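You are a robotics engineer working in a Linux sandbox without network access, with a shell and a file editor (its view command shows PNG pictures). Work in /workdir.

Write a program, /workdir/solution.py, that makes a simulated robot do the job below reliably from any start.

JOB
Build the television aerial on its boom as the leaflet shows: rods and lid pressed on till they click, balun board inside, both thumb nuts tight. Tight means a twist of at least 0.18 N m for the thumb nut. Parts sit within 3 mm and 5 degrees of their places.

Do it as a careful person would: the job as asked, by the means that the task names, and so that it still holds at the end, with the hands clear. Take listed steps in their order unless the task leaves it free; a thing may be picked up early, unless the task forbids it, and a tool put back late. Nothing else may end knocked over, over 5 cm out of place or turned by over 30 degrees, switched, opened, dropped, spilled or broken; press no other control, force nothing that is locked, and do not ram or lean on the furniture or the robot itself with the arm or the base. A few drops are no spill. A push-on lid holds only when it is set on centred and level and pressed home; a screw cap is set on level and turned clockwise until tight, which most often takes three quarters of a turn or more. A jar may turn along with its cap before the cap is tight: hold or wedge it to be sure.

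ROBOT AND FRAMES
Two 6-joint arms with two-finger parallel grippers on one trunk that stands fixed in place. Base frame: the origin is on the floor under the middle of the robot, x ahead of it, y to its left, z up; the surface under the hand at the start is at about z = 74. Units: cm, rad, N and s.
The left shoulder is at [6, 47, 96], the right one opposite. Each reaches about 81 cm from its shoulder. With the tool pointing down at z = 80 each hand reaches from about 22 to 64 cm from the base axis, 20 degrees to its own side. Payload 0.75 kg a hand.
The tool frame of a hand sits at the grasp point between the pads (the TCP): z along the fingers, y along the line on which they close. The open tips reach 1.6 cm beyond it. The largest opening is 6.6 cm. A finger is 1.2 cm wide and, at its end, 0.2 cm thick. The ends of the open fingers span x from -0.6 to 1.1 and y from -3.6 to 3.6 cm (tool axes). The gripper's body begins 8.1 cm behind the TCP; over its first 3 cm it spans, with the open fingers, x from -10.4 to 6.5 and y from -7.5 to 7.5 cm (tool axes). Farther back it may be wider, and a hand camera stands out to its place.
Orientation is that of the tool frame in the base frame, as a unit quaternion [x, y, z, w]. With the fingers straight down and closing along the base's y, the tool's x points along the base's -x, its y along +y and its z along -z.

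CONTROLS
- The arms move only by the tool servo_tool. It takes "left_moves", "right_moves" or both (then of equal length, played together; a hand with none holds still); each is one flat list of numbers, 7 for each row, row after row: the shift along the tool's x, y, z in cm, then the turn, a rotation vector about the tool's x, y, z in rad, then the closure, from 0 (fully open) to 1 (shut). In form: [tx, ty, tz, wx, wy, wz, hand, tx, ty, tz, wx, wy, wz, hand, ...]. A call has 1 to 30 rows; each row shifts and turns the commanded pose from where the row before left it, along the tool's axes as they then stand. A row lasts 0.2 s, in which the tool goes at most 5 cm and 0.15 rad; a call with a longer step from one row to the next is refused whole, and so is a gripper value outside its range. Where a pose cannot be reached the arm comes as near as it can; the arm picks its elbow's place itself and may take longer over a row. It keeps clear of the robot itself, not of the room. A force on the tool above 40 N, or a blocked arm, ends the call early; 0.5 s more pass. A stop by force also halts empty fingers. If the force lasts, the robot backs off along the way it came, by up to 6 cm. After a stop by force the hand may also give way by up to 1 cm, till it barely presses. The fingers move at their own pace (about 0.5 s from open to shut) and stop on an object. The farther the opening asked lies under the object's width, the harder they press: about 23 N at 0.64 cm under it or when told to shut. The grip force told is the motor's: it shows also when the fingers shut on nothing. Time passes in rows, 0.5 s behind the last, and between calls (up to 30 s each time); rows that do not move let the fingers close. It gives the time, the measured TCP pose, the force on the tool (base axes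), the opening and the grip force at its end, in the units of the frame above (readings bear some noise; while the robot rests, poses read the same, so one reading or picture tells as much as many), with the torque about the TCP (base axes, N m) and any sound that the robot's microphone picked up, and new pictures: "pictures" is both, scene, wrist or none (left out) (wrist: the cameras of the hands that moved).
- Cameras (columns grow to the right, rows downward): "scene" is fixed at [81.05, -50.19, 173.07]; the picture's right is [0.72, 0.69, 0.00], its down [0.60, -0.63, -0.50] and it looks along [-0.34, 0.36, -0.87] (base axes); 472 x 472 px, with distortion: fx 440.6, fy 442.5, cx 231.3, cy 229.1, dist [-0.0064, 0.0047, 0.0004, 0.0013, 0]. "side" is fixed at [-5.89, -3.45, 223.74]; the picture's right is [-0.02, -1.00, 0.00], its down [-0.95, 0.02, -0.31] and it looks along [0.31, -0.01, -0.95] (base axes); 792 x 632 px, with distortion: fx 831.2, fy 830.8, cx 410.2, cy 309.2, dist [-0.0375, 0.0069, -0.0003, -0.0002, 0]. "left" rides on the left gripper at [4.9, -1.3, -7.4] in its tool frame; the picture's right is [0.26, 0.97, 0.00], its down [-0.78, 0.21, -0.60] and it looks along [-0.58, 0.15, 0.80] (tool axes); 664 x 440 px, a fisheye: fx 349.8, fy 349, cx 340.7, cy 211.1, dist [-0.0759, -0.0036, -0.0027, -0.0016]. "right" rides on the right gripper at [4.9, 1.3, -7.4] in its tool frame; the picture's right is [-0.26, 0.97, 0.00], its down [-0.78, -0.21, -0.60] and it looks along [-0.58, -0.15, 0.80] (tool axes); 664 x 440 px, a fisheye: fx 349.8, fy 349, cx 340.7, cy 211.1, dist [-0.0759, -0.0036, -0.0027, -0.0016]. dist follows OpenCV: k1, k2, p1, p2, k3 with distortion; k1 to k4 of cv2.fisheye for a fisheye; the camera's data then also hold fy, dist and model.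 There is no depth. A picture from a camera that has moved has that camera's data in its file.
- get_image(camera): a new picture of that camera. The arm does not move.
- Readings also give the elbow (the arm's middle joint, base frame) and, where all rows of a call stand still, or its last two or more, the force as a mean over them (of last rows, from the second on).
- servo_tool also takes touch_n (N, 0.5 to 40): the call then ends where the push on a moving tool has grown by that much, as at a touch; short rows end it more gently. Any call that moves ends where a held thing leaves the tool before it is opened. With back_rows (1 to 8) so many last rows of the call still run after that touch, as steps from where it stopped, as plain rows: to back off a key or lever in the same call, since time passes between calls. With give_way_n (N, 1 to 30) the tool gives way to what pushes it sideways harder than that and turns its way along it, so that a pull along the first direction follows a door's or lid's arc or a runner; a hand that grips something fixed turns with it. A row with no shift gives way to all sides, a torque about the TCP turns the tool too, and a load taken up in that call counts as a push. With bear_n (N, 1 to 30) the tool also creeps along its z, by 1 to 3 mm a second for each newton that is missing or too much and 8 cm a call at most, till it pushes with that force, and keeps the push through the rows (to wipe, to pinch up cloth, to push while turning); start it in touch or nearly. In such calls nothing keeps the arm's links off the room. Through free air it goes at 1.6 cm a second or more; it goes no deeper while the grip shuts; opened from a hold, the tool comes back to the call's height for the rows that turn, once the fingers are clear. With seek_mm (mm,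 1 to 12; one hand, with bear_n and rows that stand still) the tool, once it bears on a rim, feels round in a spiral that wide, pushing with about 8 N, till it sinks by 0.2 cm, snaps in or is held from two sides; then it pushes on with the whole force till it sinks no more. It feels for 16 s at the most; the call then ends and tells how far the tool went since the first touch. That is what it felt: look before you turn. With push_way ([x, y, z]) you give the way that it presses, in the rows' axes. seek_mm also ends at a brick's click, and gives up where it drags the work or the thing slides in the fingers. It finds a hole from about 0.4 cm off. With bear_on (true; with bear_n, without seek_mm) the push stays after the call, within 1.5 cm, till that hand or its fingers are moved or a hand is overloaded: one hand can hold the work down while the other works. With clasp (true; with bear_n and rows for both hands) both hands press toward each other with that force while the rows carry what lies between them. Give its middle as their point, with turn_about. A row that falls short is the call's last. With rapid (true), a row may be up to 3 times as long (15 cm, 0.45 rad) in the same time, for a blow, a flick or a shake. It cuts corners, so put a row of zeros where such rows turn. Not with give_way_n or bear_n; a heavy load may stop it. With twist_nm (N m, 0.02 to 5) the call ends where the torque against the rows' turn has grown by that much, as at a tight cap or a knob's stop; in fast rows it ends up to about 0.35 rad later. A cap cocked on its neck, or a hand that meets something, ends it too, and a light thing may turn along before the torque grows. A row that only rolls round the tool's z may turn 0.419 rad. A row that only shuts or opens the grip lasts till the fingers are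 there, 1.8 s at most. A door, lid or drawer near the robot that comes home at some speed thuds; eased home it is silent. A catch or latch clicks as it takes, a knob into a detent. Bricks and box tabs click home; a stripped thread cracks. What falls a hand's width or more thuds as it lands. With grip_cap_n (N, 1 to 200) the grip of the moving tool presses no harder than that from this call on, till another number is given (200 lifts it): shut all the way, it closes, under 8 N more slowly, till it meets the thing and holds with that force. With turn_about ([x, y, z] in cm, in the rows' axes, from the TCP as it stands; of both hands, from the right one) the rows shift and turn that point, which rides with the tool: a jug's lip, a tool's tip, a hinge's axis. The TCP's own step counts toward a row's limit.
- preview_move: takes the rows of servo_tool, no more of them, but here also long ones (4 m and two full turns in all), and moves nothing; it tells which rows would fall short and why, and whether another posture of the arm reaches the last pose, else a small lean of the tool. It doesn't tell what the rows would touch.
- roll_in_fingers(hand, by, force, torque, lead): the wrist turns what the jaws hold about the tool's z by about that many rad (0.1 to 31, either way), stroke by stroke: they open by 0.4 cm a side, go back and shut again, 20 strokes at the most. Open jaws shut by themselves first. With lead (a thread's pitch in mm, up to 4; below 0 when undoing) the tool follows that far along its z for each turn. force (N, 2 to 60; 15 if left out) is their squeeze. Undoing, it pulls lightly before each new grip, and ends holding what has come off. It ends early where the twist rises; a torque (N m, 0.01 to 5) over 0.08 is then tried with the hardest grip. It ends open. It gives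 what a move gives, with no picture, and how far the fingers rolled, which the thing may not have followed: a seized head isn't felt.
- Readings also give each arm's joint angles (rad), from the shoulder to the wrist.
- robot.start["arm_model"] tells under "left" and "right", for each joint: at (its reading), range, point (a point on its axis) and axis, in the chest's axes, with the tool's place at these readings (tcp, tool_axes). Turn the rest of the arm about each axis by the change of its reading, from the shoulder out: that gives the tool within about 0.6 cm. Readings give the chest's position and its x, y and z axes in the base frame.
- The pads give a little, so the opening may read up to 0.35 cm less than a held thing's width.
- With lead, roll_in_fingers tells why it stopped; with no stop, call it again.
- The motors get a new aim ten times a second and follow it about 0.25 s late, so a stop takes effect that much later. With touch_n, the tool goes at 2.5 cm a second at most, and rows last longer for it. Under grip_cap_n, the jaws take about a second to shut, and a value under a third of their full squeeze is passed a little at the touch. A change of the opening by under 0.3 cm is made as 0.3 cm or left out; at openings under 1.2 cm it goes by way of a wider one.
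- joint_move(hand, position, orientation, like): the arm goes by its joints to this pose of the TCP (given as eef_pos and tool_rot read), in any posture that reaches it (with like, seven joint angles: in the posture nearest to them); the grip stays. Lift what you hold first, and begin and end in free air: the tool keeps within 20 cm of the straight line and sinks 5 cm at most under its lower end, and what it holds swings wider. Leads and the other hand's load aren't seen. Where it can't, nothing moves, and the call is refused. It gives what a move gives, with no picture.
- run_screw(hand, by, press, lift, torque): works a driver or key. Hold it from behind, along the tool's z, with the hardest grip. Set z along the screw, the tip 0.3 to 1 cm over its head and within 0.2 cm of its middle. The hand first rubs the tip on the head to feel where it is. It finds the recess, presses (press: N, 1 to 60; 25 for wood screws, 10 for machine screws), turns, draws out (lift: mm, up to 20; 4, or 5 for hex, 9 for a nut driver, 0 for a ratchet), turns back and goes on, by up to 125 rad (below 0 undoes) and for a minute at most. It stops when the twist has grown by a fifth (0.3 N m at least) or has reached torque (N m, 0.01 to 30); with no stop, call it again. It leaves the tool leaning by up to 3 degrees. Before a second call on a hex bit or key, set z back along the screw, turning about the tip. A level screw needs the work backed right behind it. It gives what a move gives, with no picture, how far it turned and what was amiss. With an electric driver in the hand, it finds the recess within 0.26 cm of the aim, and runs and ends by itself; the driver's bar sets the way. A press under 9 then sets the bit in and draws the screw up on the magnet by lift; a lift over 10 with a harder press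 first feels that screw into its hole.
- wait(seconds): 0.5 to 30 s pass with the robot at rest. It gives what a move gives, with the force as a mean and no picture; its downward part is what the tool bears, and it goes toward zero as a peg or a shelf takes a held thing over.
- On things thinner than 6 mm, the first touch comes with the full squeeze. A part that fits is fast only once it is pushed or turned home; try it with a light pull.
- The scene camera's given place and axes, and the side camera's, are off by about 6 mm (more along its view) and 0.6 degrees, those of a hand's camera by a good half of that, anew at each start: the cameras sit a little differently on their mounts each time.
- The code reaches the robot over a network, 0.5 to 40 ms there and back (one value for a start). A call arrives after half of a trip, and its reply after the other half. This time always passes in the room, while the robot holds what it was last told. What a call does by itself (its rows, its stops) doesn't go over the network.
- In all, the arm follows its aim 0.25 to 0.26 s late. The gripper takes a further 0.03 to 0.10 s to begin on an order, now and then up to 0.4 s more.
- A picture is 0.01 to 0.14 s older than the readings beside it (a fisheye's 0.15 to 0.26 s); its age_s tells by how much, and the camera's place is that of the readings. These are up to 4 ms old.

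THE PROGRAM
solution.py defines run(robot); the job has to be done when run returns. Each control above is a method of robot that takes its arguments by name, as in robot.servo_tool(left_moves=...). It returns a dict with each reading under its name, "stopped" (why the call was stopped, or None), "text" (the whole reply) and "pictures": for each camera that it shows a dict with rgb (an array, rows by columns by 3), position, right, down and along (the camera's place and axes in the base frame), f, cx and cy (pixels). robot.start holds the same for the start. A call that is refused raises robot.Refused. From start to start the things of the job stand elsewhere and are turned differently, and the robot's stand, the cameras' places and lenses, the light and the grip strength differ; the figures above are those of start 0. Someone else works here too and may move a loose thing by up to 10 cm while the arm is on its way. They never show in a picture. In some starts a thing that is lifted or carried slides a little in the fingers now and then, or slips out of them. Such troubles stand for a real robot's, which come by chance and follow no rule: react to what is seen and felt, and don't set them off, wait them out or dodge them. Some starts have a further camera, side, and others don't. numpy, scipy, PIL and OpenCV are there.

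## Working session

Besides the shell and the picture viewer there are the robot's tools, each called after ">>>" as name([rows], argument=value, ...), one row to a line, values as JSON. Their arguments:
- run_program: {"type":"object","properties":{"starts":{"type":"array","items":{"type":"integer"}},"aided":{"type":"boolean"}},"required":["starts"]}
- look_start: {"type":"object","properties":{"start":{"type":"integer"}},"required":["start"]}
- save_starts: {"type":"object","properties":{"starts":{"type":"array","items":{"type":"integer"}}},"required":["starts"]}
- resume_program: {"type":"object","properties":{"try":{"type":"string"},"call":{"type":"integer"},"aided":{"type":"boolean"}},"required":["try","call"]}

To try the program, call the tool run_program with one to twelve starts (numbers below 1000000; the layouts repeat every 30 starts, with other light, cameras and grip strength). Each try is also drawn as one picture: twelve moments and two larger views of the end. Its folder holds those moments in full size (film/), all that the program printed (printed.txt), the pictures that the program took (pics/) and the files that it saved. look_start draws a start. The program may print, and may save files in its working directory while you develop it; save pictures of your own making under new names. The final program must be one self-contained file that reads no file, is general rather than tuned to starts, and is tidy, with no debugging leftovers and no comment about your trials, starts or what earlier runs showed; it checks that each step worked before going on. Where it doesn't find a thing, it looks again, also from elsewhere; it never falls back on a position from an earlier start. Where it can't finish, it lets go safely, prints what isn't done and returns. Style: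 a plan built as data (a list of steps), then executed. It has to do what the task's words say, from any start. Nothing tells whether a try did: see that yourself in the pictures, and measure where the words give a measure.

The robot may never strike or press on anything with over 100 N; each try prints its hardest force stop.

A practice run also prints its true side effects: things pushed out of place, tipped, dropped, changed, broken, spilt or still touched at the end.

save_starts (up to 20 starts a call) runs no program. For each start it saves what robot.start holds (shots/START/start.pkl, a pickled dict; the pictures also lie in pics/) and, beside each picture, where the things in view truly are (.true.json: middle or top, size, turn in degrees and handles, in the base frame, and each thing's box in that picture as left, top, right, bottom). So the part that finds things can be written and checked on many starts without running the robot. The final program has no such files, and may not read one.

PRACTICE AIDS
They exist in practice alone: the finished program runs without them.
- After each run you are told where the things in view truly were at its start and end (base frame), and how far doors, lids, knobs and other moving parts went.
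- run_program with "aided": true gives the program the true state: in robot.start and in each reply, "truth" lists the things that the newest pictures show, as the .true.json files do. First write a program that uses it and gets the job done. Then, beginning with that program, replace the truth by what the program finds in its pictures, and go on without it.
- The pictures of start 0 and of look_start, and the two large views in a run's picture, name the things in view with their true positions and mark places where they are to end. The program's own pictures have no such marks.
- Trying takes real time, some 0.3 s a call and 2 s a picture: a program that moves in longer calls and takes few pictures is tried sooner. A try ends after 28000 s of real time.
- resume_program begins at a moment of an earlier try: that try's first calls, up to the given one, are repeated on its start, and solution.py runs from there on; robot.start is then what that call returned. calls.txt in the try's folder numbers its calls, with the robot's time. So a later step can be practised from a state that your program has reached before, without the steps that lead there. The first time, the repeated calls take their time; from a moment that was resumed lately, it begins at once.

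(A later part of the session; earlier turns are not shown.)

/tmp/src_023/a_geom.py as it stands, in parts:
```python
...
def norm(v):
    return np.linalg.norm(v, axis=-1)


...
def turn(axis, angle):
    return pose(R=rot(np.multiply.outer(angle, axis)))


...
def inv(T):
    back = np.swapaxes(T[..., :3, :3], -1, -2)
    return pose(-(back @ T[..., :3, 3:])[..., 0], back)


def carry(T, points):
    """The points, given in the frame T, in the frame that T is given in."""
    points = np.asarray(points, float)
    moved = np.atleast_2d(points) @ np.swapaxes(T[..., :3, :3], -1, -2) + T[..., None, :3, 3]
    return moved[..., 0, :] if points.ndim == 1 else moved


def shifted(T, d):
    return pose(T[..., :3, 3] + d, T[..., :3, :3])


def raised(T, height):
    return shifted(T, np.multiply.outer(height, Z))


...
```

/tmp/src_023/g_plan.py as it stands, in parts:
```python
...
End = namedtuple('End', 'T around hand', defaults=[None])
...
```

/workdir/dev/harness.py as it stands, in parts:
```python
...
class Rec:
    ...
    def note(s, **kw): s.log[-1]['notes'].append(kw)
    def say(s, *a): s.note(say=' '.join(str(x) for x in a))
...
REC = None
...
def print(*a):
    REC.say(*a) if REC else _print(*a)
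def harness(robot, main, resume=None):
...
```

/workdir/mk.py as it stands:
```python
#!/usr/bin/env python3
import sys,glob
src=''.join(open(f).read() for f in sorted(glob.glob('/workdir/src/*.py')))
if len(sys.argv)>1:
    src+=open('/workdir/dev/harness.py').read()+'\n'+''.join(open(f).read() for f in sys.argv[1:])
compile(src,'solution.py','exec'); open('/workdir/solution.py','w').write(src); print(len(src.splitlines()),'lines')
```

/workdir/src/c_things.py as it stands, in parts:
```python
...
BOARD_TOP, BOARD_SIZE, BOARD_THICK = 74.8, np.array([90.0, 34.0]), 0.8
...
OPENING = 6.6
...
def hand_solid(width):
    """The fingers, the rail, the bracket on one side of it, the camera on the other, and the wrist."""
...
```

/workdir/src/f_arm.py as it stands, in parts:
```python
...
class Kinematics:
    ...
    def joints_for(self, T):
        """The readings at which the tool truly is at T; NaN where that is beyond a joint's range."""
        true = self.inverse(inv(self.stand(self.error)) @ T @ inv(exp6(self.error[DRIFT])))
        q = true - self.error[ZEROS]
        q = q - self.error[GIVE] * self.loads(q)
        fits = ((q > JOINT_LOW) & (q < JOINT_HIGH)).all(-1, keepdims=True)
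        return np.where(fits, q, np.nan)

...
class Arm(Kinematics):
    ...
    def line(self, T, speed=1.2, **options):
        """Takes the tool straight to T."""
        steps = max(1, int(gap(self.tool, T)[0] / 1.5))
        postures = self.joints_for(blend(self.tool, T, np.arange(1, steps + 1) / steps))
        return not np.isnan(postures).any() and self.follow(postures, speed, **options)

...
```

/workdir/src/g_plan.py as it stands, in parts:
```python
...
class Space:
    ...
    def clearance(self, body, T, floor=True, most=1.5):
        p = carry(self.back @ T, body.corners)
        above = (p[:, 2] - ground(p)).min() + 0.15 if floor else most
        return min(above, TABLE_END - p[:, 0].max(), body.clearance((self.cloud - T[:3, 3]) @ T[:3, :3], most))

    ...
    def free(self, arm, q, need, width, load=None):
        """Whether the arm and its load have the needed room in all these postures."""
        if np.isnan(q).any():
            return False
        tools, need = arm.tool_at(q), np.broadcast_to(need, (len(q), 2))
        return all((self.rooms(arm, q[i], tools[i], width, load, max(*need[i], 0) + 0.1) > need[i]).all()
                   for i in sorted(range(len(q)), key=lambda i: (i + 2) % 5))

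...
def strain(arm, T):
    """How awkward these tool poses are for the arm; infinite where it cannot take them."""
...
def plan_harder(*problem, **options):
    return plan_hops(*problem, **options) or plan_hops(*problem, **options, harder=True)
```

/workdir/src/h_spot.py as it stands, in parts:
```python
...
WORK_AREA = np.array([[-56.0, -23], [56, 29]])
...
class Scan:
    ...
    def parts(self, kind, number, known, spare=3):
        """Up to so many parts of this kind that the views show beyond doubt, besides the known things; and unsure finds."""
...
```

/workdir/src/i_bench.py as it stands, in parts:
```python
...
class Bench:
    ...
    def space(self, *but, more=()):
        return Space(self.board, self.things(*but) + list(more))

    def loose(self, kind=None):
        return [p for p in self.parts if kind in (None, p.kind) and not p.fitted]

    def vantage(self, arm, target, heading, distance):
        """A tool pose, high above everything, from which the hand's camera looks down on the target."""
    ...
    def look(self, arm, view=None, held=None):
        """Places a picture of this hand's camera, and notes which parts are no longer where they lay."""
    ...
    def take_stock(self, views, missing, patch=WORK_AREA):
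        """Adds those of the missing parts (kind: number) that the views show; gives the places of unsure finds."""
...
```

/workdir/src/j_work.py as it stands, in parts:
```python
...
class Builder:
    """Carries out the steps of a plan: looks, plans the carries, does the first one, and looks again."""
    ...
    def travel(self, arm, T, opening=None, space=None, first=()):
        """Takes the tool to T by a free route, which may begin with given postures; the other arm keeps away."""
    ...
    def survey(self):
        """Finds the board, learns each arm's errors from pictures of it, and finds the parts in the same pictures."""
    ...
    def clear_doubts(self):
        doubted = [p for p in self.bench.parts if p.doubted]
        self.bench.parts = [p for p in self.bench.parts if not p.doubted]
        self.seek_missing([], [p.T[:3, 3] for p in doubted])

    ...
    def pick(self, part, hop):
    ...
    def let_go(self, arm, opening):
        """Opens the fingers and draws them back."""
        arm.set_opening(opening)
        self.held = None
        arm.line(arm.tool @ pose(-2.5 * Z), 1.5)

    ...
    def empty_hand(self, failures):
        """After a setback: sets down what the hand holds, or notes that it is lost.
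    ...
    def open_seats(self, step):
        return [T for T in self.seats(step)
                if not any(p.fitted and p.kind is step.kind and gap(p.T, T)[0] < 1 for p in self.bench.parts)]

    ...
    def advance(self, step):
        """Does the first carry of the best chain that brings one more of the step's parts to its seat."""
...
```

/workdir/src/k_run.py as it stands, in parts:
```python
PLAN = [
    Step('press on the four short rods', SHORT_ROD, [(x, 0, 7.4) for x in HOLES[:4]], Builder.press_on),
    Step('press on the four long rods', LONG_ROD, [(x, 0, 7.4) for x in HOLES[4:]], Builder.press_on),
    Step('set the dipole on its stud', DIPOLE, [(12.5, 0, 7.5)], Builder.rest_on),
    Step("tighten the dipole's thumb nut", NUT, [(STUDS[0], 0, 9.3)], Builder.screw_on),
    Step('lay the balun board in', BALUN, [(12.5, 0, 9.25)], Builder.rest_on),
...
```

```bash
cd /workdir && export OMP_NUM_THREADS=1 && cat > dev/x_drops.py <<'E'
def main(robot):
    b = Builder(robot, PLAN); b.survey()
    rnd = np.random.default_rng(int(abs(sum(robot.start['left_eef_pos'])) * 100))
    n = int(rnd.choice([3, 5, 7, 8])); REC.say('stage', n)
    while sum(p.fitted for p in b.bench.parts) < n:
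        step = next(s for s in PLAN if b.open_seats(s))
        try:
            if b.held: b.empty_hand(0)
            b.clear_doubts(); b.advance(step)
        except Setback as s: print(s)
    todo = b.bench.loose(); rnd.shuffle(todo); xs = list(rnd.permutation([-22, -12, -3, 6, 16, 25])) + list(rnd.uniform(-25, 25, 9))
    for part in todo:
        try:
            if b.held: b.empty_hand(2)
            if part not in b.bench.parts: continue
            bench, kind = b.bench, part.kind; space = bench.space(part); end = None
            chain = plan_harder(b.arms, kind, [End(part.T, space)], [], space)
            if not chain: continue
            hop = chain.hops[0]; arm = hop.arm
            for x in xs:
                for _ in range(12):
                    P = turn(Z, rnd.uniform(-.8, .8)) @ (part.T if rnd.random() < .5 else hop.target); P = shifted(P, carry(bench.board, [x, rnd.uniform(-3, 3), 0]) - carry(P, kind.shape.middle))
                    P = raised(P, BOARD_TOP + 11 + rnd.uniform(1, 4) - carry(P, kind.shape.corners)[:, 2].min())
                    T = P @ hop.grasp.T
                    if np.isfinite(strain(arm, T[None]))[0] and space.free(arm, arm.joints_for(T[None]), .5, hop.grasp.opening, (kind.shape, inv(hop.grasp.T))): end = T; break
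                if end is not None: break
            if end is None: continue
            xs.remove(x); b.pick(part, hop); b.travel(arm, end); REC.say('DROP', kind.name, x)
            b.let_go(arm, OPENING); bench.parts.remove(part); arm.line(raised(arm.tool, 4), 3)
            target, fresh = carry(bench.board, [x, 0, 0]), []
            arm = min(b.arms, key=lambda a: norm(a.shoulder - target))
            for heading in (-20, 100):
                T = bench.vantage(arm, target, heading, 29)
                if T is not None:
                    b.travel(arm, T, OPENING, bench.sky if bench.sky.clearance(hand_solid(OPENING), arm.tool) > 1 else None); fresh.append(bench.look(arm))
            REC.note(dropped=kind.name)
            bench.take_stock(fresh, {kind: 1}, np.clip(np.array([x, 0]) + [[-20], [20]], *WORK_AREA))
        except Setback as s: print(s)
def run(robot): harness(robot, main)
E
./mk.py dev/x_drops.py
```

```text
2390 lines
```

>>> run_program(starts=[87,88,89,62,65], aided=true)

```text
start 87: the program ran to its end; ended at 672 s after 317 calls; force stops 0; side effects: none; picture: runs/029_start87/film.png
truly, at the start (base frame, cm): dipole middle [53.2, 30.2, 76.2], turned 95.0 degrees; balun board middle [36.9, 32.7, 75.9], turned 37.0 degrees; reflector grid middle [49.0, -42.3, 80.2], turned -90.0 degrees; short director rod middle [33.8, 0.6, 75.7], turned -59.0 degrees; short director rod middle [32.0, -9.6, 75.7], turned -69.0 degrees; short director rod middle [30.8, -26.7, 75.7], turned 7.0 degrees; short director rod middle [30.8, -40.6, 75.7], turned 133.0 degrees; long director rod middle [60.1, 5.4, 75.7], turned 3.0 degrees; long director rod middle [55.0, -20.9, 75.7], turned 1.0 degrees; long director rod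 middle [62.0, -19.1, 75.7], turned -5.0 degrees; long director rod middle [57.4, -50.9, 75.7], turned -116.0 degrees; dipole lid middle [36.3, 16.2, 76.1], turned 52.0 degrees; thumb nut middle [33.1, -53.4, 75.5], turned -160.0 degrees; thumb nut middle [38.1, -28.9, 76.1], turned 150.0 degrees; aerial boom middle [46.0, -7.5, 80.0], turned -90.0 degrees; blue job board middle [46.0, -7.5, 74.4], turned -90.0 degrees
truly, at the end (base frame, cm): dipole middle [40.1, 10.5, 80.3], turned 101.0 degrees; balun board middle [59.7, 14.3, 75.9], turned -154.0 degrees; reflector grid middle [52.3, -39.1, 80.2], turned -90.0 degrees; short director rod middle [30.3, -11.0, 76.3], turned -141.0 degrees; short director rod middle [46.0, 4.2, 83.9], turned 90.0 degrees; short director rod middle [46.0, 18.0, 83.9], turned 90.0 degrees; short director rod middle [46.0, 13.4, 83.9], turned 90.0 degrees; long director rod middle [49.5, 15.9, 84.7], turned -170.0 degrees; long director rod middle [37.5, -15.5, 75.7], turned -4.0 degrees; long director rod middle [52.1, -17.5, 76.3], turned 8.0 degrees; long director rod middle [42.8, -3.8, 80.3], turned 105.0 degrees; dipole lid middle [39.0, 5.4, 76.7], turned 27.0 degrees; thumb nut middle [35.4, -11.7, 76.1], turned 79.0 degrees; thumb nut middle [66.5, -13.8, 75.3], turned 171.0 degrees; aerial boom middle [46.0, -7.5, 80.0], turned -90.0 degrees; blue job board middle [46.0, -7.5, 74.4], turned -90.0 degrees

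start 88: the program ran to its end; ended at 667 s after 303 calls; force stops 0; side effects: none; picture: runs/029_start88/film.png
truly, at the start (base frame, cm): dipole middle [59.2, 40.2, 76.2], turned 72.0 degrees; balun board middle [29.1, 44.9, 75.9], turned 178.0 degrees; reflector grid middle [43.7, -43.9, 80.2], turned -91.0 degrees; short director rod middle [37.4, 15.9, 75.7], turned 174.0 degrees; short director rod middle [30.4, 2.2, 75.7], turned 11.0 degrees; short director rod middle [32.3, -11.5, 76.3], turned 0.0 degrees; short director rod middle [48.5, -34.1, 75.7], turned 89.0 degrees; long director rod middle [59.7, 22.5, 76.3], turned 0.0 degrees; long director rod middle [57.1, 4.4, 75.7], turned -160.0 degrees; long director rod middle [56.7, -24.7, 75.7], turned 42.0 degrees; long director rod middle [54.0, -38.0, 76.3], turned 90.0 degrees; dipole lid middle [28.7, 29.4, 76.1], turned -96.0 degrees; thumb nut middle [32.4, -37.1, 76.1], turned 95.0 degrees; thumb nut middle [38.8, -20.5, 76.1], turned 79.0 degrees; aerial boom middle [46.0, 2.5, 80.0], turned -90.0 degrees; blue job board middle [46.0, 2.5, 74.4], turned -90.0 degrees
truly, at the end (base frame, cm): dipole middle [41.8, 5.9, 81.1], turned 80.0 degrees; balun board middle [40.4, 21.0, 75.9], turned 115.0 degrees; reflector grid middle [54.9, -33.6, 77.9], turned 163.0 degrees; short director rod middle [46.0, 14.2, 83.9], turned 90.0 degrees; short director rod middle [46.0, 28.0, 83.9], turned 90.0 degrees; short director rod middle [46.0, 18.8, 83.9], turned 90.0 degrees; short director rod middle [40.2, -11.6, 76.3], turned 180.0 degrees; long director rod middle [49.3, 21.0, 80.8], turned -17.0 degrees; long director rod middle [57.1, 4.4, 75.7], turned -157.0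 degrees; long director rod middle [60.1, -20.9, 75.7], turned 85.0 degrees; long director rod middle [54.5, -38.1, 76.7], turned 84.0 degrees; dipole lid middle [55.5, 17.5, 76.1], turned 2.0 degrees; thumb nut middle [53.9, -17.7, 76.1], turned -92.0 degrees; thumb nut middle [57.3, -2.6, 76.1], turned -120.0 degrees; aerial boom middle [46.0, 2.5, 80.0], turned -90.0 degrees; blue job board middle [46.0, 2.5, 74.4], turned -90.0 degrees

start 89: the program ran to its end; ended at 748 s after 360 calls; force stops 0; side effects: none; picture: runs/029_start89/film.png
truly, at the start (base frame, cm): dipole middle [50.6, 36.0, 76.2], turned 89.0 degrees; balun board middle [34.7, 30.4, 75.9], turned 96.0 degrees; reflector grid middle [49.0, -32.3, 80.2], turned -90.0 degrees; short director rod middle [37.1, 18.2, 75.7], turned 2.0 degrees; short director rod middle [33.0, 1.8, 75.7], turned 21.0 degrees; short director rod middle [32.4, -7.4, 75.7], turned -101.0 degrees; short director rod middle [37.5, -38.0, 76.3], turned 90.0 degrees; long director rod middle [58.0, 14.6, 75.7], turned 6.0 degrees; long director rod middle [56.0, -17.2, 75.7], turned -1.0 degrees; long director rod middle [60.1, -15.8, 75.7], turned -2.0 degrees; long director rod middle [54.0, -38.0, 76.3], turned 90.0 degrees; dipole lid middle [50.1, 48.4, 76.0], turned -36.0 degrees; thumb nut middle [27.0, -27.3, 75.3], turned 108.0 degrees; thumb nut middle [55.2, -47.1, 75.3], turned 129.0 degrees; aerial boom middle [46.0, 2.5, 80.0], turned -90.0 degrees; blue job board middle [46.0, 2.5, 74.4], turned -90.0 degrees
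truly, at the end (base frame, cm): dipole middle [62.5, 30.5, 76.2], turned 13.0 degrees; balun board middle [38.3, 2.3, 76.1], turned 75.0 degrees; reflector grid middle [39.1, -25.3, 78.4], turned -1.0 degrees; short director rod middle [46.0, 18.8, 83.9], turned 90.0 degrees; short director rod middle [46.0, 28.0, 83.9], turned 90.0 degrees; short director rod middle [46.0, 14.2, 83.9], turned 90.0 degrees; short director rod middle [46.0, 23.4, 83.9], turned 90.0 degrees; long director rod middle [49.0, 21.3, 82.0], turned 11.0 degrees; long director rod middle [49.0, -18.0, 80.4], turned -168.0 degrees; long director rod middle [50.2, -6.5, 81.6], turned -85.0 degrees; long director rod middle [46.0, -4.2, 83.9], turned -90.0 degrees; dipole lid middle [36.0, 10.0, 77.3], turned 97.0 degrees; thumb nut middle [38.7, -3.0, 76.1], turned -55.0 degrees; thumb nut middle [44.3, 1.8, 77.2], turned 41.0 degrees; aerial boom middle [46.0, 2.5, 80.0], turned -90.0 degrees; blue job board middle [46.0, 2.5, 74.4], turned -90.0 degrees
truly, parts that move: brown mailer right inner wall turns from 90 (shut) to 0 (open) degrees: 0 at the start, 0 to 0 on the way, 0 at the end

start 62: the program ran to its end; ended at 743 s after 360 calls; force stops 0; side effects: none; picture: runs/029_start62/film.png
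truly, at the start (base frame, cm): dipole middle [50.5, 36.9, 76.2], turned -90.0 degrees; balun board middle [30.9, 48.2, 75.8], turned -38.0 degrees; reflector grid middle [49.0, -32.3, 80.2], turned -90.0 degrees; short director rod middle [32.8, 12.9, 75.7], turned -82.0 degrees; short director rod middle [34.4, 3.6, 75.7], turned 54.0 degrees; short director rod middle [31.0, -13.2, 75.7], turned -62.0 degrees; short director rod middle [50.0, -42.3, 75.7], turned 18.0 degrees; long director rod middle [62.2, 21.1, 75.7], turned -178.0 degrees; long director rod middle [56.5, 18.8, 75.7], turned -9.0 degrees; long director rod middle [61.4, -17.9, 75.7], turned -4.0 degrees; long director rod middle [54.0, -38.0, 76.3], turned 90.0 degrees; dipole lid middle [43.8, 48.2, 76.0], turned -161.0 degrees; thumb nut middle [29.2, -24.6, 76.1], turned 75.0 degrees; thumb nut middle [27.1, -35.3, 75.4], turned -144.0 degrees; aerial boom middle [46.0, 2.5, 80.0], turned -90.0 degrees; blue job board middle [46.0, 2.5, 74.4], turned -90.0 degrees
truly, at the end (base frame, cm): dipole middle [47.6, 23.4, 86.7], turned -80.0 degrees; balun board middle [46.5, 14.0, 86.5], turned -54.0 degrees; reflector grid middle [56.8, -6.4, 82.1], turned 42.0 degrees; short director rod middle [46.0, 14.2, 83.9], turned 90.0 degrees; short director rod middle [46.0, 28.0, 83.9], turned 90.0 degrees; short director rod middle [46.0, 23.4, 83.9], turned 90.0 degrees; short director rod middle [46.0, 18.8, 83.9], turned 90.0 degrees; long director rod middle [50.8, 1.3, 79.8], turned -75.0 degrees; long director rod middle [56.6, 18.8, 75.7], turned -9.0 degrees; long director rod middle [40.2, 3.7, 75.7], turned -3.0 degrees; long director rod middle [46.0, -4.2, 83.9], turned -90.0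 degrees; dipole lid middle [42.3, 16.8, 86.9], turned 76.0 degrees; thumb nut middle [38.2, -15.5, 76.1], turned -92.0 degrees; thumb nut middle [27.2, -36.0, 75.3], turned -92.0 degrees; aerial boom middle [46.0, 2.5, 80.0], turned -90.0 degrees; blue job board middle [46.0, 2.5, 74.4], turned -90.0 degrees
truly, parts that move: brown mailer right inner wall turns from 90 (shut) to 0 (open) degrees: 0 at the start, 0 to 0 on the way, 0 at the end

start 65: the program ran to its end; ended at 810 s after 397 calls; force stops 0; side effects: none; picture: runs/029_start65/film.png
truly, at the start (base frame, cm): dipole middle [51.9, 25.9, 76.2], turned 92.0 degrees; balun board middle [38.0, 6.2, 75.9], turned -162.0 degrees; reflector grid middle [49.0, -42.3, 80.2], turned -90.0 degrees; short director rod middle [32.9, 18.5, 75.7], turned -176.0 degrees; short director rod middle [31.5, -17.0, 75.7], turned 82.0 degrees; short director rod middle [30.9, -31.1, 75.7], turned -38.0 degrees; short director rod middle [30.9, -53.1, 75.6], turned -90.0 degrees; long director rod middle [59.7, 12.5, 76.3], turned 0.0 degrees; long director rod middle [55.3, 11.7, 75.7], turned -9.0 degrees; long director rod middle [55.7, -20.0, 75.7], turned -4.0 degrees; long director rod middle [59.2, -49.1, 75.7], turned -93.0 degrees; dipole lid middle [47.5, 34.2, 76.1], turned -90.0 degrees; thumb nut middle [38.9, -22.1, 76.1], turned 44.0 degrees; thumb nut middle [40.3, -49.9, 76.1], turned 70.0 degrees; aerial boom middle [46.0, -7.5, 80.0], turned -90.0 degrees; blue job board middle [46.0, -7.5, 74.4], turned -90.0 degrees
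truly, at the end (base frame, cm): dipole middle [42.5, 17.5, 86.4], turned 111.0 degrees; balun board middle [45.1, 6.3, 86.5], turned 161.0 degrees; reflector grid middle [43.3, -39.5, 80.2], turned -94.0 degrees; short director rod middle [46.0, 18.0, 83.9], turned 90.0 degrees; short director rod middle [46.0, 13.4, 83.9], turned 90.0 degrees; short director rod middle [46.0, 4.2, 83.9], turned 90.0 degrees; short director rod middle [46.0, 8.8, 83.9], turned 90.0 degrees; long director rod middle [46.0, -0.4, 83.9], turned 90.0 degrees; long director rod middle [50.0, -11.7, 84.7], turned -166.0 degrees; long director rod middle [46.0, -9.6, 83.9], turned 90.0 degrees; long director rod middle [46.0, -14.2, 83.9], turned 90.0 degrees; dipole lid middle [41.3, 12.4, 77.0], turned 166.0 degrees; thumb nut middle [45.5, -31.3, 76.1], turned 89.0 degrees; thumb nut middle [43.1, -4.5, 77.2], turned 8.0 degrees; aerial boom middle [46.0, -7.5, 80.0], turned -90.0 degrees; blue job board middle [46.0, -7.5, 74.4], turned -90.0 degrees
```

```bash
cd /workdir && ls && wc -l src/*.py dev/*.py
```

```text
crops.py
dev
mk.py
mont.py
old
pics
runs
shots
solution.py
src
start0
survey.py
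survey.txt
survey2.py
   111 src/a_geom.py
   125 src/b_shape.py
   214 src/c_things.py
   148 src/d_view.py
   121 src/e_fit.py
   268 src/f_arm.py
   314 src/g_plan.py
   247 src/h_spot.py
   196 src/i_bench.py
   481 src/j_work.py
    22 src/k_run.py
    33 dev/base0.py
    77 dev/base1.py
    24 dev/bex.py
    18 dev/board0.py
     9 dev/body.py
    11 dev/cmpx.py
    13 dev/col0.py
    58 dev/collect.py
    15 dev/cover.py
    94 dev/det.py
    23 dev/det2.py
    34 dev/dims.py
    48 dev/dims2.py
    22 dev/dropcov.py
    17 dev/drops.py
    11 dev/drops2.py
    50 dev/dry.py
    24 dev/exp1.py
    11 dev/exp2.py
    14 dev/exp3.py
    18 dev/exp4.py
    23 dev/exp5.py
    14 dev/fg.py
    57 dev/fing.py
    33 dev/flip.py
   103 dev/harness.py
    11 dev/kin0.py
    27 dev/la.py
     7 dev/lag.py
     8 dev/lag2.py
    56 dev/lib.py
    30 dev/lids.py
     4 dev/m1.py
     9 dev/m2.py
     2 dev/main.py
    29 dev/mc.py
    21 dev/mem.py
    11 dev/mkcmd.py
    44 dev/models0.py
     9 dev/multi.py
    29 dev/pix.py
    16 dev/pixplot.py
    43 dev/plantest.py
    17 dev/pre.py
    22 dev/redo.py
    51 dev/refl.py
    34 dev/reg.py
    32 dev/reg2.py
    39 dev/replay.py
    22 dev/rests.py
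    19 dev/resurvey.py
     8 dev/see.py
    42 dev/seeks.py
    20 dev/stub.py
    18 dev/sub.py
    13 dev/sunk.py
    15 dev/top.py
    27 dev/tour.py
    12 dev/tr.py
    30 dev/vis0.py
    14 dev/vshold.py
    23 dev/why.py
    19 dev/why2.py
    34 dev/world0.py
    39 dev/x_drops.py
     9 dev/x_pop.py
    20 dev/x_small.py
    20 dev/x_small2.py
  4056 total
```

```bash
cd /workdir && cat src/h_spot.py
```

```text
# -------------------------------------------------------------- finding things

CELL, NO_JOLT = 0.4, np.zeros(6)
WORK_AREA = np.array([[-56.0, -23], [56, 29]])
Find = namedtuple('Find', 'T support edges fill')


def merit(find):
    return find.support + find.fill


def evidence(find):
    """How much speaks for a pose against other poses of the same part: one that explains more edges counts for more."""
    return find.support + find.fill + 0.45 * np.log(max(find.edges * (find.support - 0.25), 10))


def convincing(find):
    return find.support > 0.42 and find.fill > 0.5 and merit(find) > 1.1 and find.edges > 15


def find_board(view):
    """The board's pose from a fixed camera, as a blue rectangle with table around it, and how well it fits."""
    gain = (2 * view.suits[COLOURS.index('blue')].astype(np.float32) - 1) * view.clear
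    u, v = np.meshgrid(np.arange(-85, 85, 0.5), np.arange(-50, 50, 0.5))
    inner, outer = (tuple(int(n) for n in size / 0.5 + 1) for size in (BOARD_SIZE, BOARD_SIZE + 8))
    best = None, -np.inf
    for yaw in np.arange(-120, -59, 1.5) * DEG:
        plane = shifted(turn(Z, yaw), [48, 0, BOARD_TOP])
        points = carry(inv(view.camera) @ plane, np.column_stack([u.ravel(), v.ravel(), 0 * u.ravel()]))
        flat = sample(gain, view.pixels(points)).reshape(u.shape)
        score = 2 * cv2.boxFilter(flat, -1, inner, normalize=False) - cv2.boxFilter(flat, -1, outer, normalize=False)
        at = np.unravel_index(score.argmax(), score.shape)
        if score[at] / np.prod(outer) > best[1]:
            best = plane @ pose([u[at], v[at], 0]), score[at] / np.prod(outer)
    return best


def find_leaflet(view, board):
    """The pose of the leaflet behind the board, as a leaning sheet that is whiter than its surroundings, and how well it fits."""
    tone = cv2.GaussianBlur(np.log(view.rgb[:, :, 2].astype(np.float32) + 10), (0, 0), 0.8) / 0.15
    corners = np.array([s * LEAFLET_WIDTH / 2 * X + up * LEAFLET_SLOPE for s, up in ((-1, 0), (1, 0), (1, 1), (-1, 1))])
    outline = np.linspace(corners, np.roll(corners, 1, 0), 14)[1:-1].reshape(-1, 3)

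    def best_of(trials):
        poses = board @ shifted(turn(Z, trials[:, 2] * DEG), trials * [1, 1, 0] - BOARD_THICK * Z)
        score = view.contrast(tone, inv(view.camera) @ poses, outline, 0.98 * outline + 0.01 * LEAFLET_SLOPE, 1.5)
        return trials[score.argmax()], poses[score.argmax()], score.max()

    rough = [best_of(np.array(list(itertools.product(np.arange(-20, 20, 0.7), np.arange(18, 30, 0.5), [yaw]))))[0]
             for yaw in np.arange(-15, 16, 1.5)]
    nudges = np.array(list(itertools.product([0, -0.3, 0.3], [0, -0.2, 0.2], [0, -0.6, 0.6])))
    return best_of(np.concatenate([trial + nudges for trial in rough]))[1:]


def find_camera_seat(views, mount, doubt):
    """A hand camera's pose in the tool's frame, from the open fingers, which stay dark in all of its views."""
    rgb = np.sort([view.rgb for view in views], axis=0)[-2]
    tone = -cv2.GaussianBlur(np.log(rgb.mean(2, dtype=np.float32) + 10), (0, 0), 1.5) / 0.6
    blades, roots = Shape(finger_blades(OPENING)), Shape(finger_roots(OPENING))
    index, rim = blades.outline(mount[:3, 3])
    index = index[rim & (blades.edge[index, 2] > -2.5)]
    outline, within = blades.edge[index], blades.edge[index] - 0.05 * (blades.side1 + blades.side2)[index]
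    camera, tool = Belief(mount, doubt), Belief(np.eye(4))
    for step in (0.08, 0.02):
        seats = camera.T @ pose(step * np.array(list(itertools.product(range(-10, 11), repeat=3))) * [1, 1, 1.8])
        camera.T = seats[views[0].contrast(tone, inv(seats), outline, within, 3).argmax()]
    fit([Sight(v, camera, blades, tool) for v in views], (5, 4, 3), [Sight(v, camera, roots, tool) for v in views])
    return camera


def covers(view, things):
    return [Sight(view, Belief(view.camera), shape, Belief(T)) for shape, T in things]


def colour_fit(sights, others):
    """How well the pixels that the shape would fill suit its colours, each colour counting alike, and its share in sight."""
    (suited, seen), whole = np.zeros((2, len(COLOURS))), 1e-9
    for sight in sights:
        T, shape, view = relative(sight), sight.shape, sight.view
        p, eye = carry(T, shape.face), inv(T)[:3, 3]
        size = shape.area * np.maximum(-(p * (shape.normal @ T[:3, :3].T)).sum(1), 0) / norm(p) ** 3
        size[size > 0] *= ~shape.hides(eye, (shape.face + 0.03 * shape.normal)[size > 0])
        shown, whole = size * in_sight(sight, p, others), whole + size.sum()
        np.add.at(suited, shape.face_colour, shown * view.suits[(shape.face_colour, *view.index(view.pixels(p)))])
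        np.add.at(seen, shape.face_colour, shown)
    weight = 1 / (seen + 0.15 * seen.sum() + 1e-9)
    return weight @ suited / (weight @ seen + 1e-9), seen.sum() / whole


def appraise(sights, others, support, edges):
    return Find(sights[0].body.T, support @ edges / max(edges.sum(), 1e-6), edges.sum(), colour_fit(sights, others)[0])


def settled(kind, T):
    """The pose (board's frame) to which a part that is put at T tips over the edge of the board or of the boom's foot."""
    shape, tilts = kind.shape, np.array([(x, y, 0) for x in (0, -1, 1) for y in (0, -1, 1)]) * 2.5 * DEG
    for _ in range(14):
        middle = carry(T, shape.middle)
        poses = shifted(pose(R=rot(tilts)) @ shifted(T, -middle), middle)
        p = carry(poses, shape.cloud)
        lifts = (ground(p) - p[..., 2]).max(1)
        best = (lifts + 0.1 * norm(tilts)).argmin()
        T = raised(poses[best], lifts[best])
        if best == 0:
            break
    return T


def sunk(kind, T):
    """How deep a part at T (board's frame) would lie in the board or the table; it may hang over the table's front."""
    p = carry(T, kind.shape.corners)
    depth = ground(p[:, None] + 0.6 * np.array([X, -X, Y, -Y])).min(1) - p[:, 2] - 0.12
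    return depth.max(where=p[:, 1] > -BOARD_SIZE[1] / 2 - 2, initial=0)


def shows(view, kind, T):
    """Whether enough of a part at T lies in the picture to fit it; from close by, less will do."""
    p = carry(inv(view.camera) @ T, kind.shape.face[::7])
    return view.usable(view.pixels(p)).mean() > (0.1 if norm(p).min() < 16 else 0.25)


def refine(kind, T, views, board, known, level=True, jolt=None):
    """Fits a part that lies about at T to the nearest of the views; a jolt (in shares of the doubt) sets where it begins."""
    corners = carry(inv(board) @ T, kind.shape.corners)
    level = level and np.ptp(ground(corners[corners[:, 2] < corners[:, 2].min() + 1.1])) == 0
    A = adjoint(inv(T) @ pose(carry(T, kind.shape.centre)))
    body = Belief(T, A @ (spread([0.4, 0.4, 0.12], [1, 1, 5]) if level else spread(0.4, [8, 8, 5])) @ A.T)
    body.prior = raised(T, sunk(kind, inv(board) @ T))
    views = sorted((v for v in views if shows(v, kind, T)), key=lambda v: norm(v.camera[:3, 3] - T[:3, 3]))[:4]
    if not views:
        return Find(T, 0, 0, 0)
    sights = [Sight(v, Belief(v.camera), kind.shape, body) for v in views]
    others = [cover for v in views for cover in covers(v, known)]
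    scale = views[0].focal[0] / norm(views[0].camera[:3, 3] - T[:3, 3])
    if jolt is not None:
        body.T = T @ exp6(np.linalg.cholesky(body.covariance) @ jolt)
    elif not level or scale > 18:
        search(sights, body, count=60, most=100, worth=0.3 * scale ** 2)
    return appraise(sights, others, *fit(sights, (10, 6, 4, 3) if scale > 18 else (6, 4, 3), others))


def second_thoughts(kind, T, views, board, known, gaze=Z):
    """Fits from the poses that may be mistaken for T by one who looks along the gaze."""
    starts = [board @ settled(kind, P) for P in kind.look_alikes(inv(board) @ T, gaze @ board[:3, :3])]
    rough = [refine(kind, P, views, board, known, jolt=jolt) for P in starts for jolt in (None, NO_JOLT)[len(views) > 1:]]
    return [refine(kind, find.T, views, board, known, jolt=NO_JOLT) for find in sorted(rough, key=evidence)[-4:]]


def best_fit(kind, starts, views, board, known):
    """The best of the fits from these poses, after the most promising ones have had a second go."""
    def likelihood(find):
        return evidence(find) - 0.2 * kind.lies_oddly(find.T)

    finds = sorted((refine(kind, T, views, board, known) for T in starts), key=likelihood)
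    best = max(finds + [refine(kind, find.T, views, board, known) for find in finds[-2:] if merit(find) > 0.8], key=likelihood)
    return max([best] + (second_thoughts(kind, best.T, views, board, known) if merit(best) > 0.8 else []), key=likelihood)


class Scan:
    """Tries a part at every place of a patch of the work area, by its colours in the views."""

    def __init__(self, views, board, patch):
        self.views, self.board, self.pixels = views, board, {}
        x, y = np.meshgrid(*(np.arange(a, b, CELL) for a, b in patch.T), indexing='ij')
        self.grid = np.stack([x, y, ground(np.stack([x, y], -1))], -1)

    def layer(self, colour, level, masks):
        """How well the places at this height suit the colour, from -1 to 1; near views count more."""
        if level not in self.pixels:
            seen = [carry(inv(v.camera) @ self.board, self.grid.reshape(-1, 3) + level * CELL * Z) for v in self.views]
            self.pixels[level] = [(np.ravel_multi_index(v.index(v.pixels(p)), v.clear.shape).astype(np.int32),
                                   np.minimum(35 / norm(p), 2).astype(np.float32)) for v, p in zip(self.views, seen)]
        gain, total = 0, 0.25
        for view, mask, (index, near) in zip(self.views, masks, self.pixels[level]):
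            weight = near * mask.take(index)
            gain, total = gain + weight * (2 * view.suits[colour].take(index).astype(np.float32) - 1), total + weight
        return (gain / total).reshape(self.grid.shape[:2])

    def candidates(self, kind, known, places, each):
        """For each of the likeliest places, the likeliest poses there."""
        masks = [v.clear & ~v.covered(known, 1) for v in self.views]
        pad, (n, m) = int(2 * kind.shape.radius / CELL), self.grid.shape[:2]
        layer = functools.cache(lambda colour, level: np.pad(self.layer(colour, level, masks), pad))
        scores, poses = [], []
        for rest, (core, colours) in zip(kind.rests, kind.cores):
            for T in kind.attitudes(rest, 7.5 if kind.shape.radius > 5 else 15):
                cells = np.round(carry(T, core) / CELL).astype(int) + [pad, pad, 0]
                scores.append(sum(layer(c, k)[i:i + n, j:j + m] for (i, j, k), c in zip(cells.tolist(), colours)) / len(core))
                poses.append(T)
        scores, poses = np.array(scores), np.array(poses)
        same_rest = norm(poses[:, None, 2, :3] - poses[:, 2, :3]) < 0.01
        best = scores.max(0)
        for _ in range(places):
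            at = np.unravel_index(best.argmax(), best.shape)
            least, near = max(best[at] - 0.3, -0.2), norm(self.grid[..., :2] - self.grid[at][:2]) < 2.8
            if best[at] < least:
                return
            best[near], local, group = -1, scores[:, near], []
            top = local.max(1)
            while len(group) < each and top.max() >= least:
                k = top.argmax()
                group.append(self.board @ settled(kind, shifted(poses[k], self.grid[near][local[k].argmax()])))
                top = np.where(gap(poses, poses[k])[1] < 25 * DEG, -1, top - 0.06 * same_rest[k])
            yield group

    def tumbles(self, kind, known, count=12000):
        """The likeliest poses of any tilt and height, for a part that may lean on something or lie on top of it."""
        shape, random, levels = kind.shape, np.random.default_rng(0), np.arange(1, 36, 2)
        masks, centre, seeds = [v.clear & ~v.covered(known, 1) for v in self.views], pose(shape.middle), []
        colours = np.setdiff1d(shape.colours, COLOURS.index('hole'))
        for colour in colours:
            chance = np.maximum([self.layer(colour, level, masks) for level in levels], 0.03).ravel().astype(float) ** 5
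            level, cell = np.divmod(random.choice(len(chance), count // len(colours), p=chance / chance.sum()), self.grid[..., 0].size)
            anchors = random.choice(shape.face[shape.face_colour == colour], len(cell))
            places = self.grid.reshape(-1, 3)[cell] + np.outer(levels[level] * CELL, Z)
            seeds.append(pose(places, Rotation.from_quat(random.normal(size=(len(cell), 4))).as_matrix()) @ pose(-anchors))

        def score(poses, most):
            sights = [Sight(v, Belief(inv(self.board) @ v.camera), shape, Belief(poses)) for v in self.views]
            below = np.maximum(-BOARD_THICK - carry(poses, shape.corners[::5])[..., 2].min(-1), 0)
            return sum(colour_score(sight, most, mask) for sight, mask in zip(sights, masks)) / (1 + below)

        poses = np.concatenate(seeds)
        scores = score(poses, 50)
        for keep, step in ((240, 1), (160, 0.7), (100, 0.5), (60, 0.35), (40, 0.25), (30, 0.15), (20, 0.1)):
            nudges = step * random.normal(size=(keep, 24, 6)) * np.repeat([0.8, 0.3], 3)
            nudges[:, 0] = 0
            trials = poses[scores.argsort()[-keep:], None] @ centre @ exp6(nudges) @ inv(centre)
            scores = score(trials, int(60 / step ** 0.7))
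            poses, scores = trials[np.arange(keep), scores.argmax(1)], scores.max(1)
        return self.board @ poses[scores.argsort()[::-1]]

    def parts(self, kind, number, known, spare=3):
        """Up to so many parts of this kind that the views show beyond doubt, besides the known things; and unsure finds."""
        finds = [best_fit(kind, group, self.views, self.board, known) for group in self.candidates(kind, known, number + spare, 8)]
        sure, unsure = [], []
        for find in sorted(finds, key=merit, reverse=True):
            if not any(overlap(kind.shape, find.T, *thing) for thing in known + [(kind.shape, t.T) for t in sure]):
                (sure if convincing(find) else unsure).append(find)
        return sure[:number], [find for find in unsure if merit(find) > 0.8]


def overlap(shape, T, other, P):
    """Whether a fair share of one shape lies inside the other."""
    return (other.depths(carry(inv(P) @ T, shape.face)).min(1) < 0.15).mean() > 0.2
```

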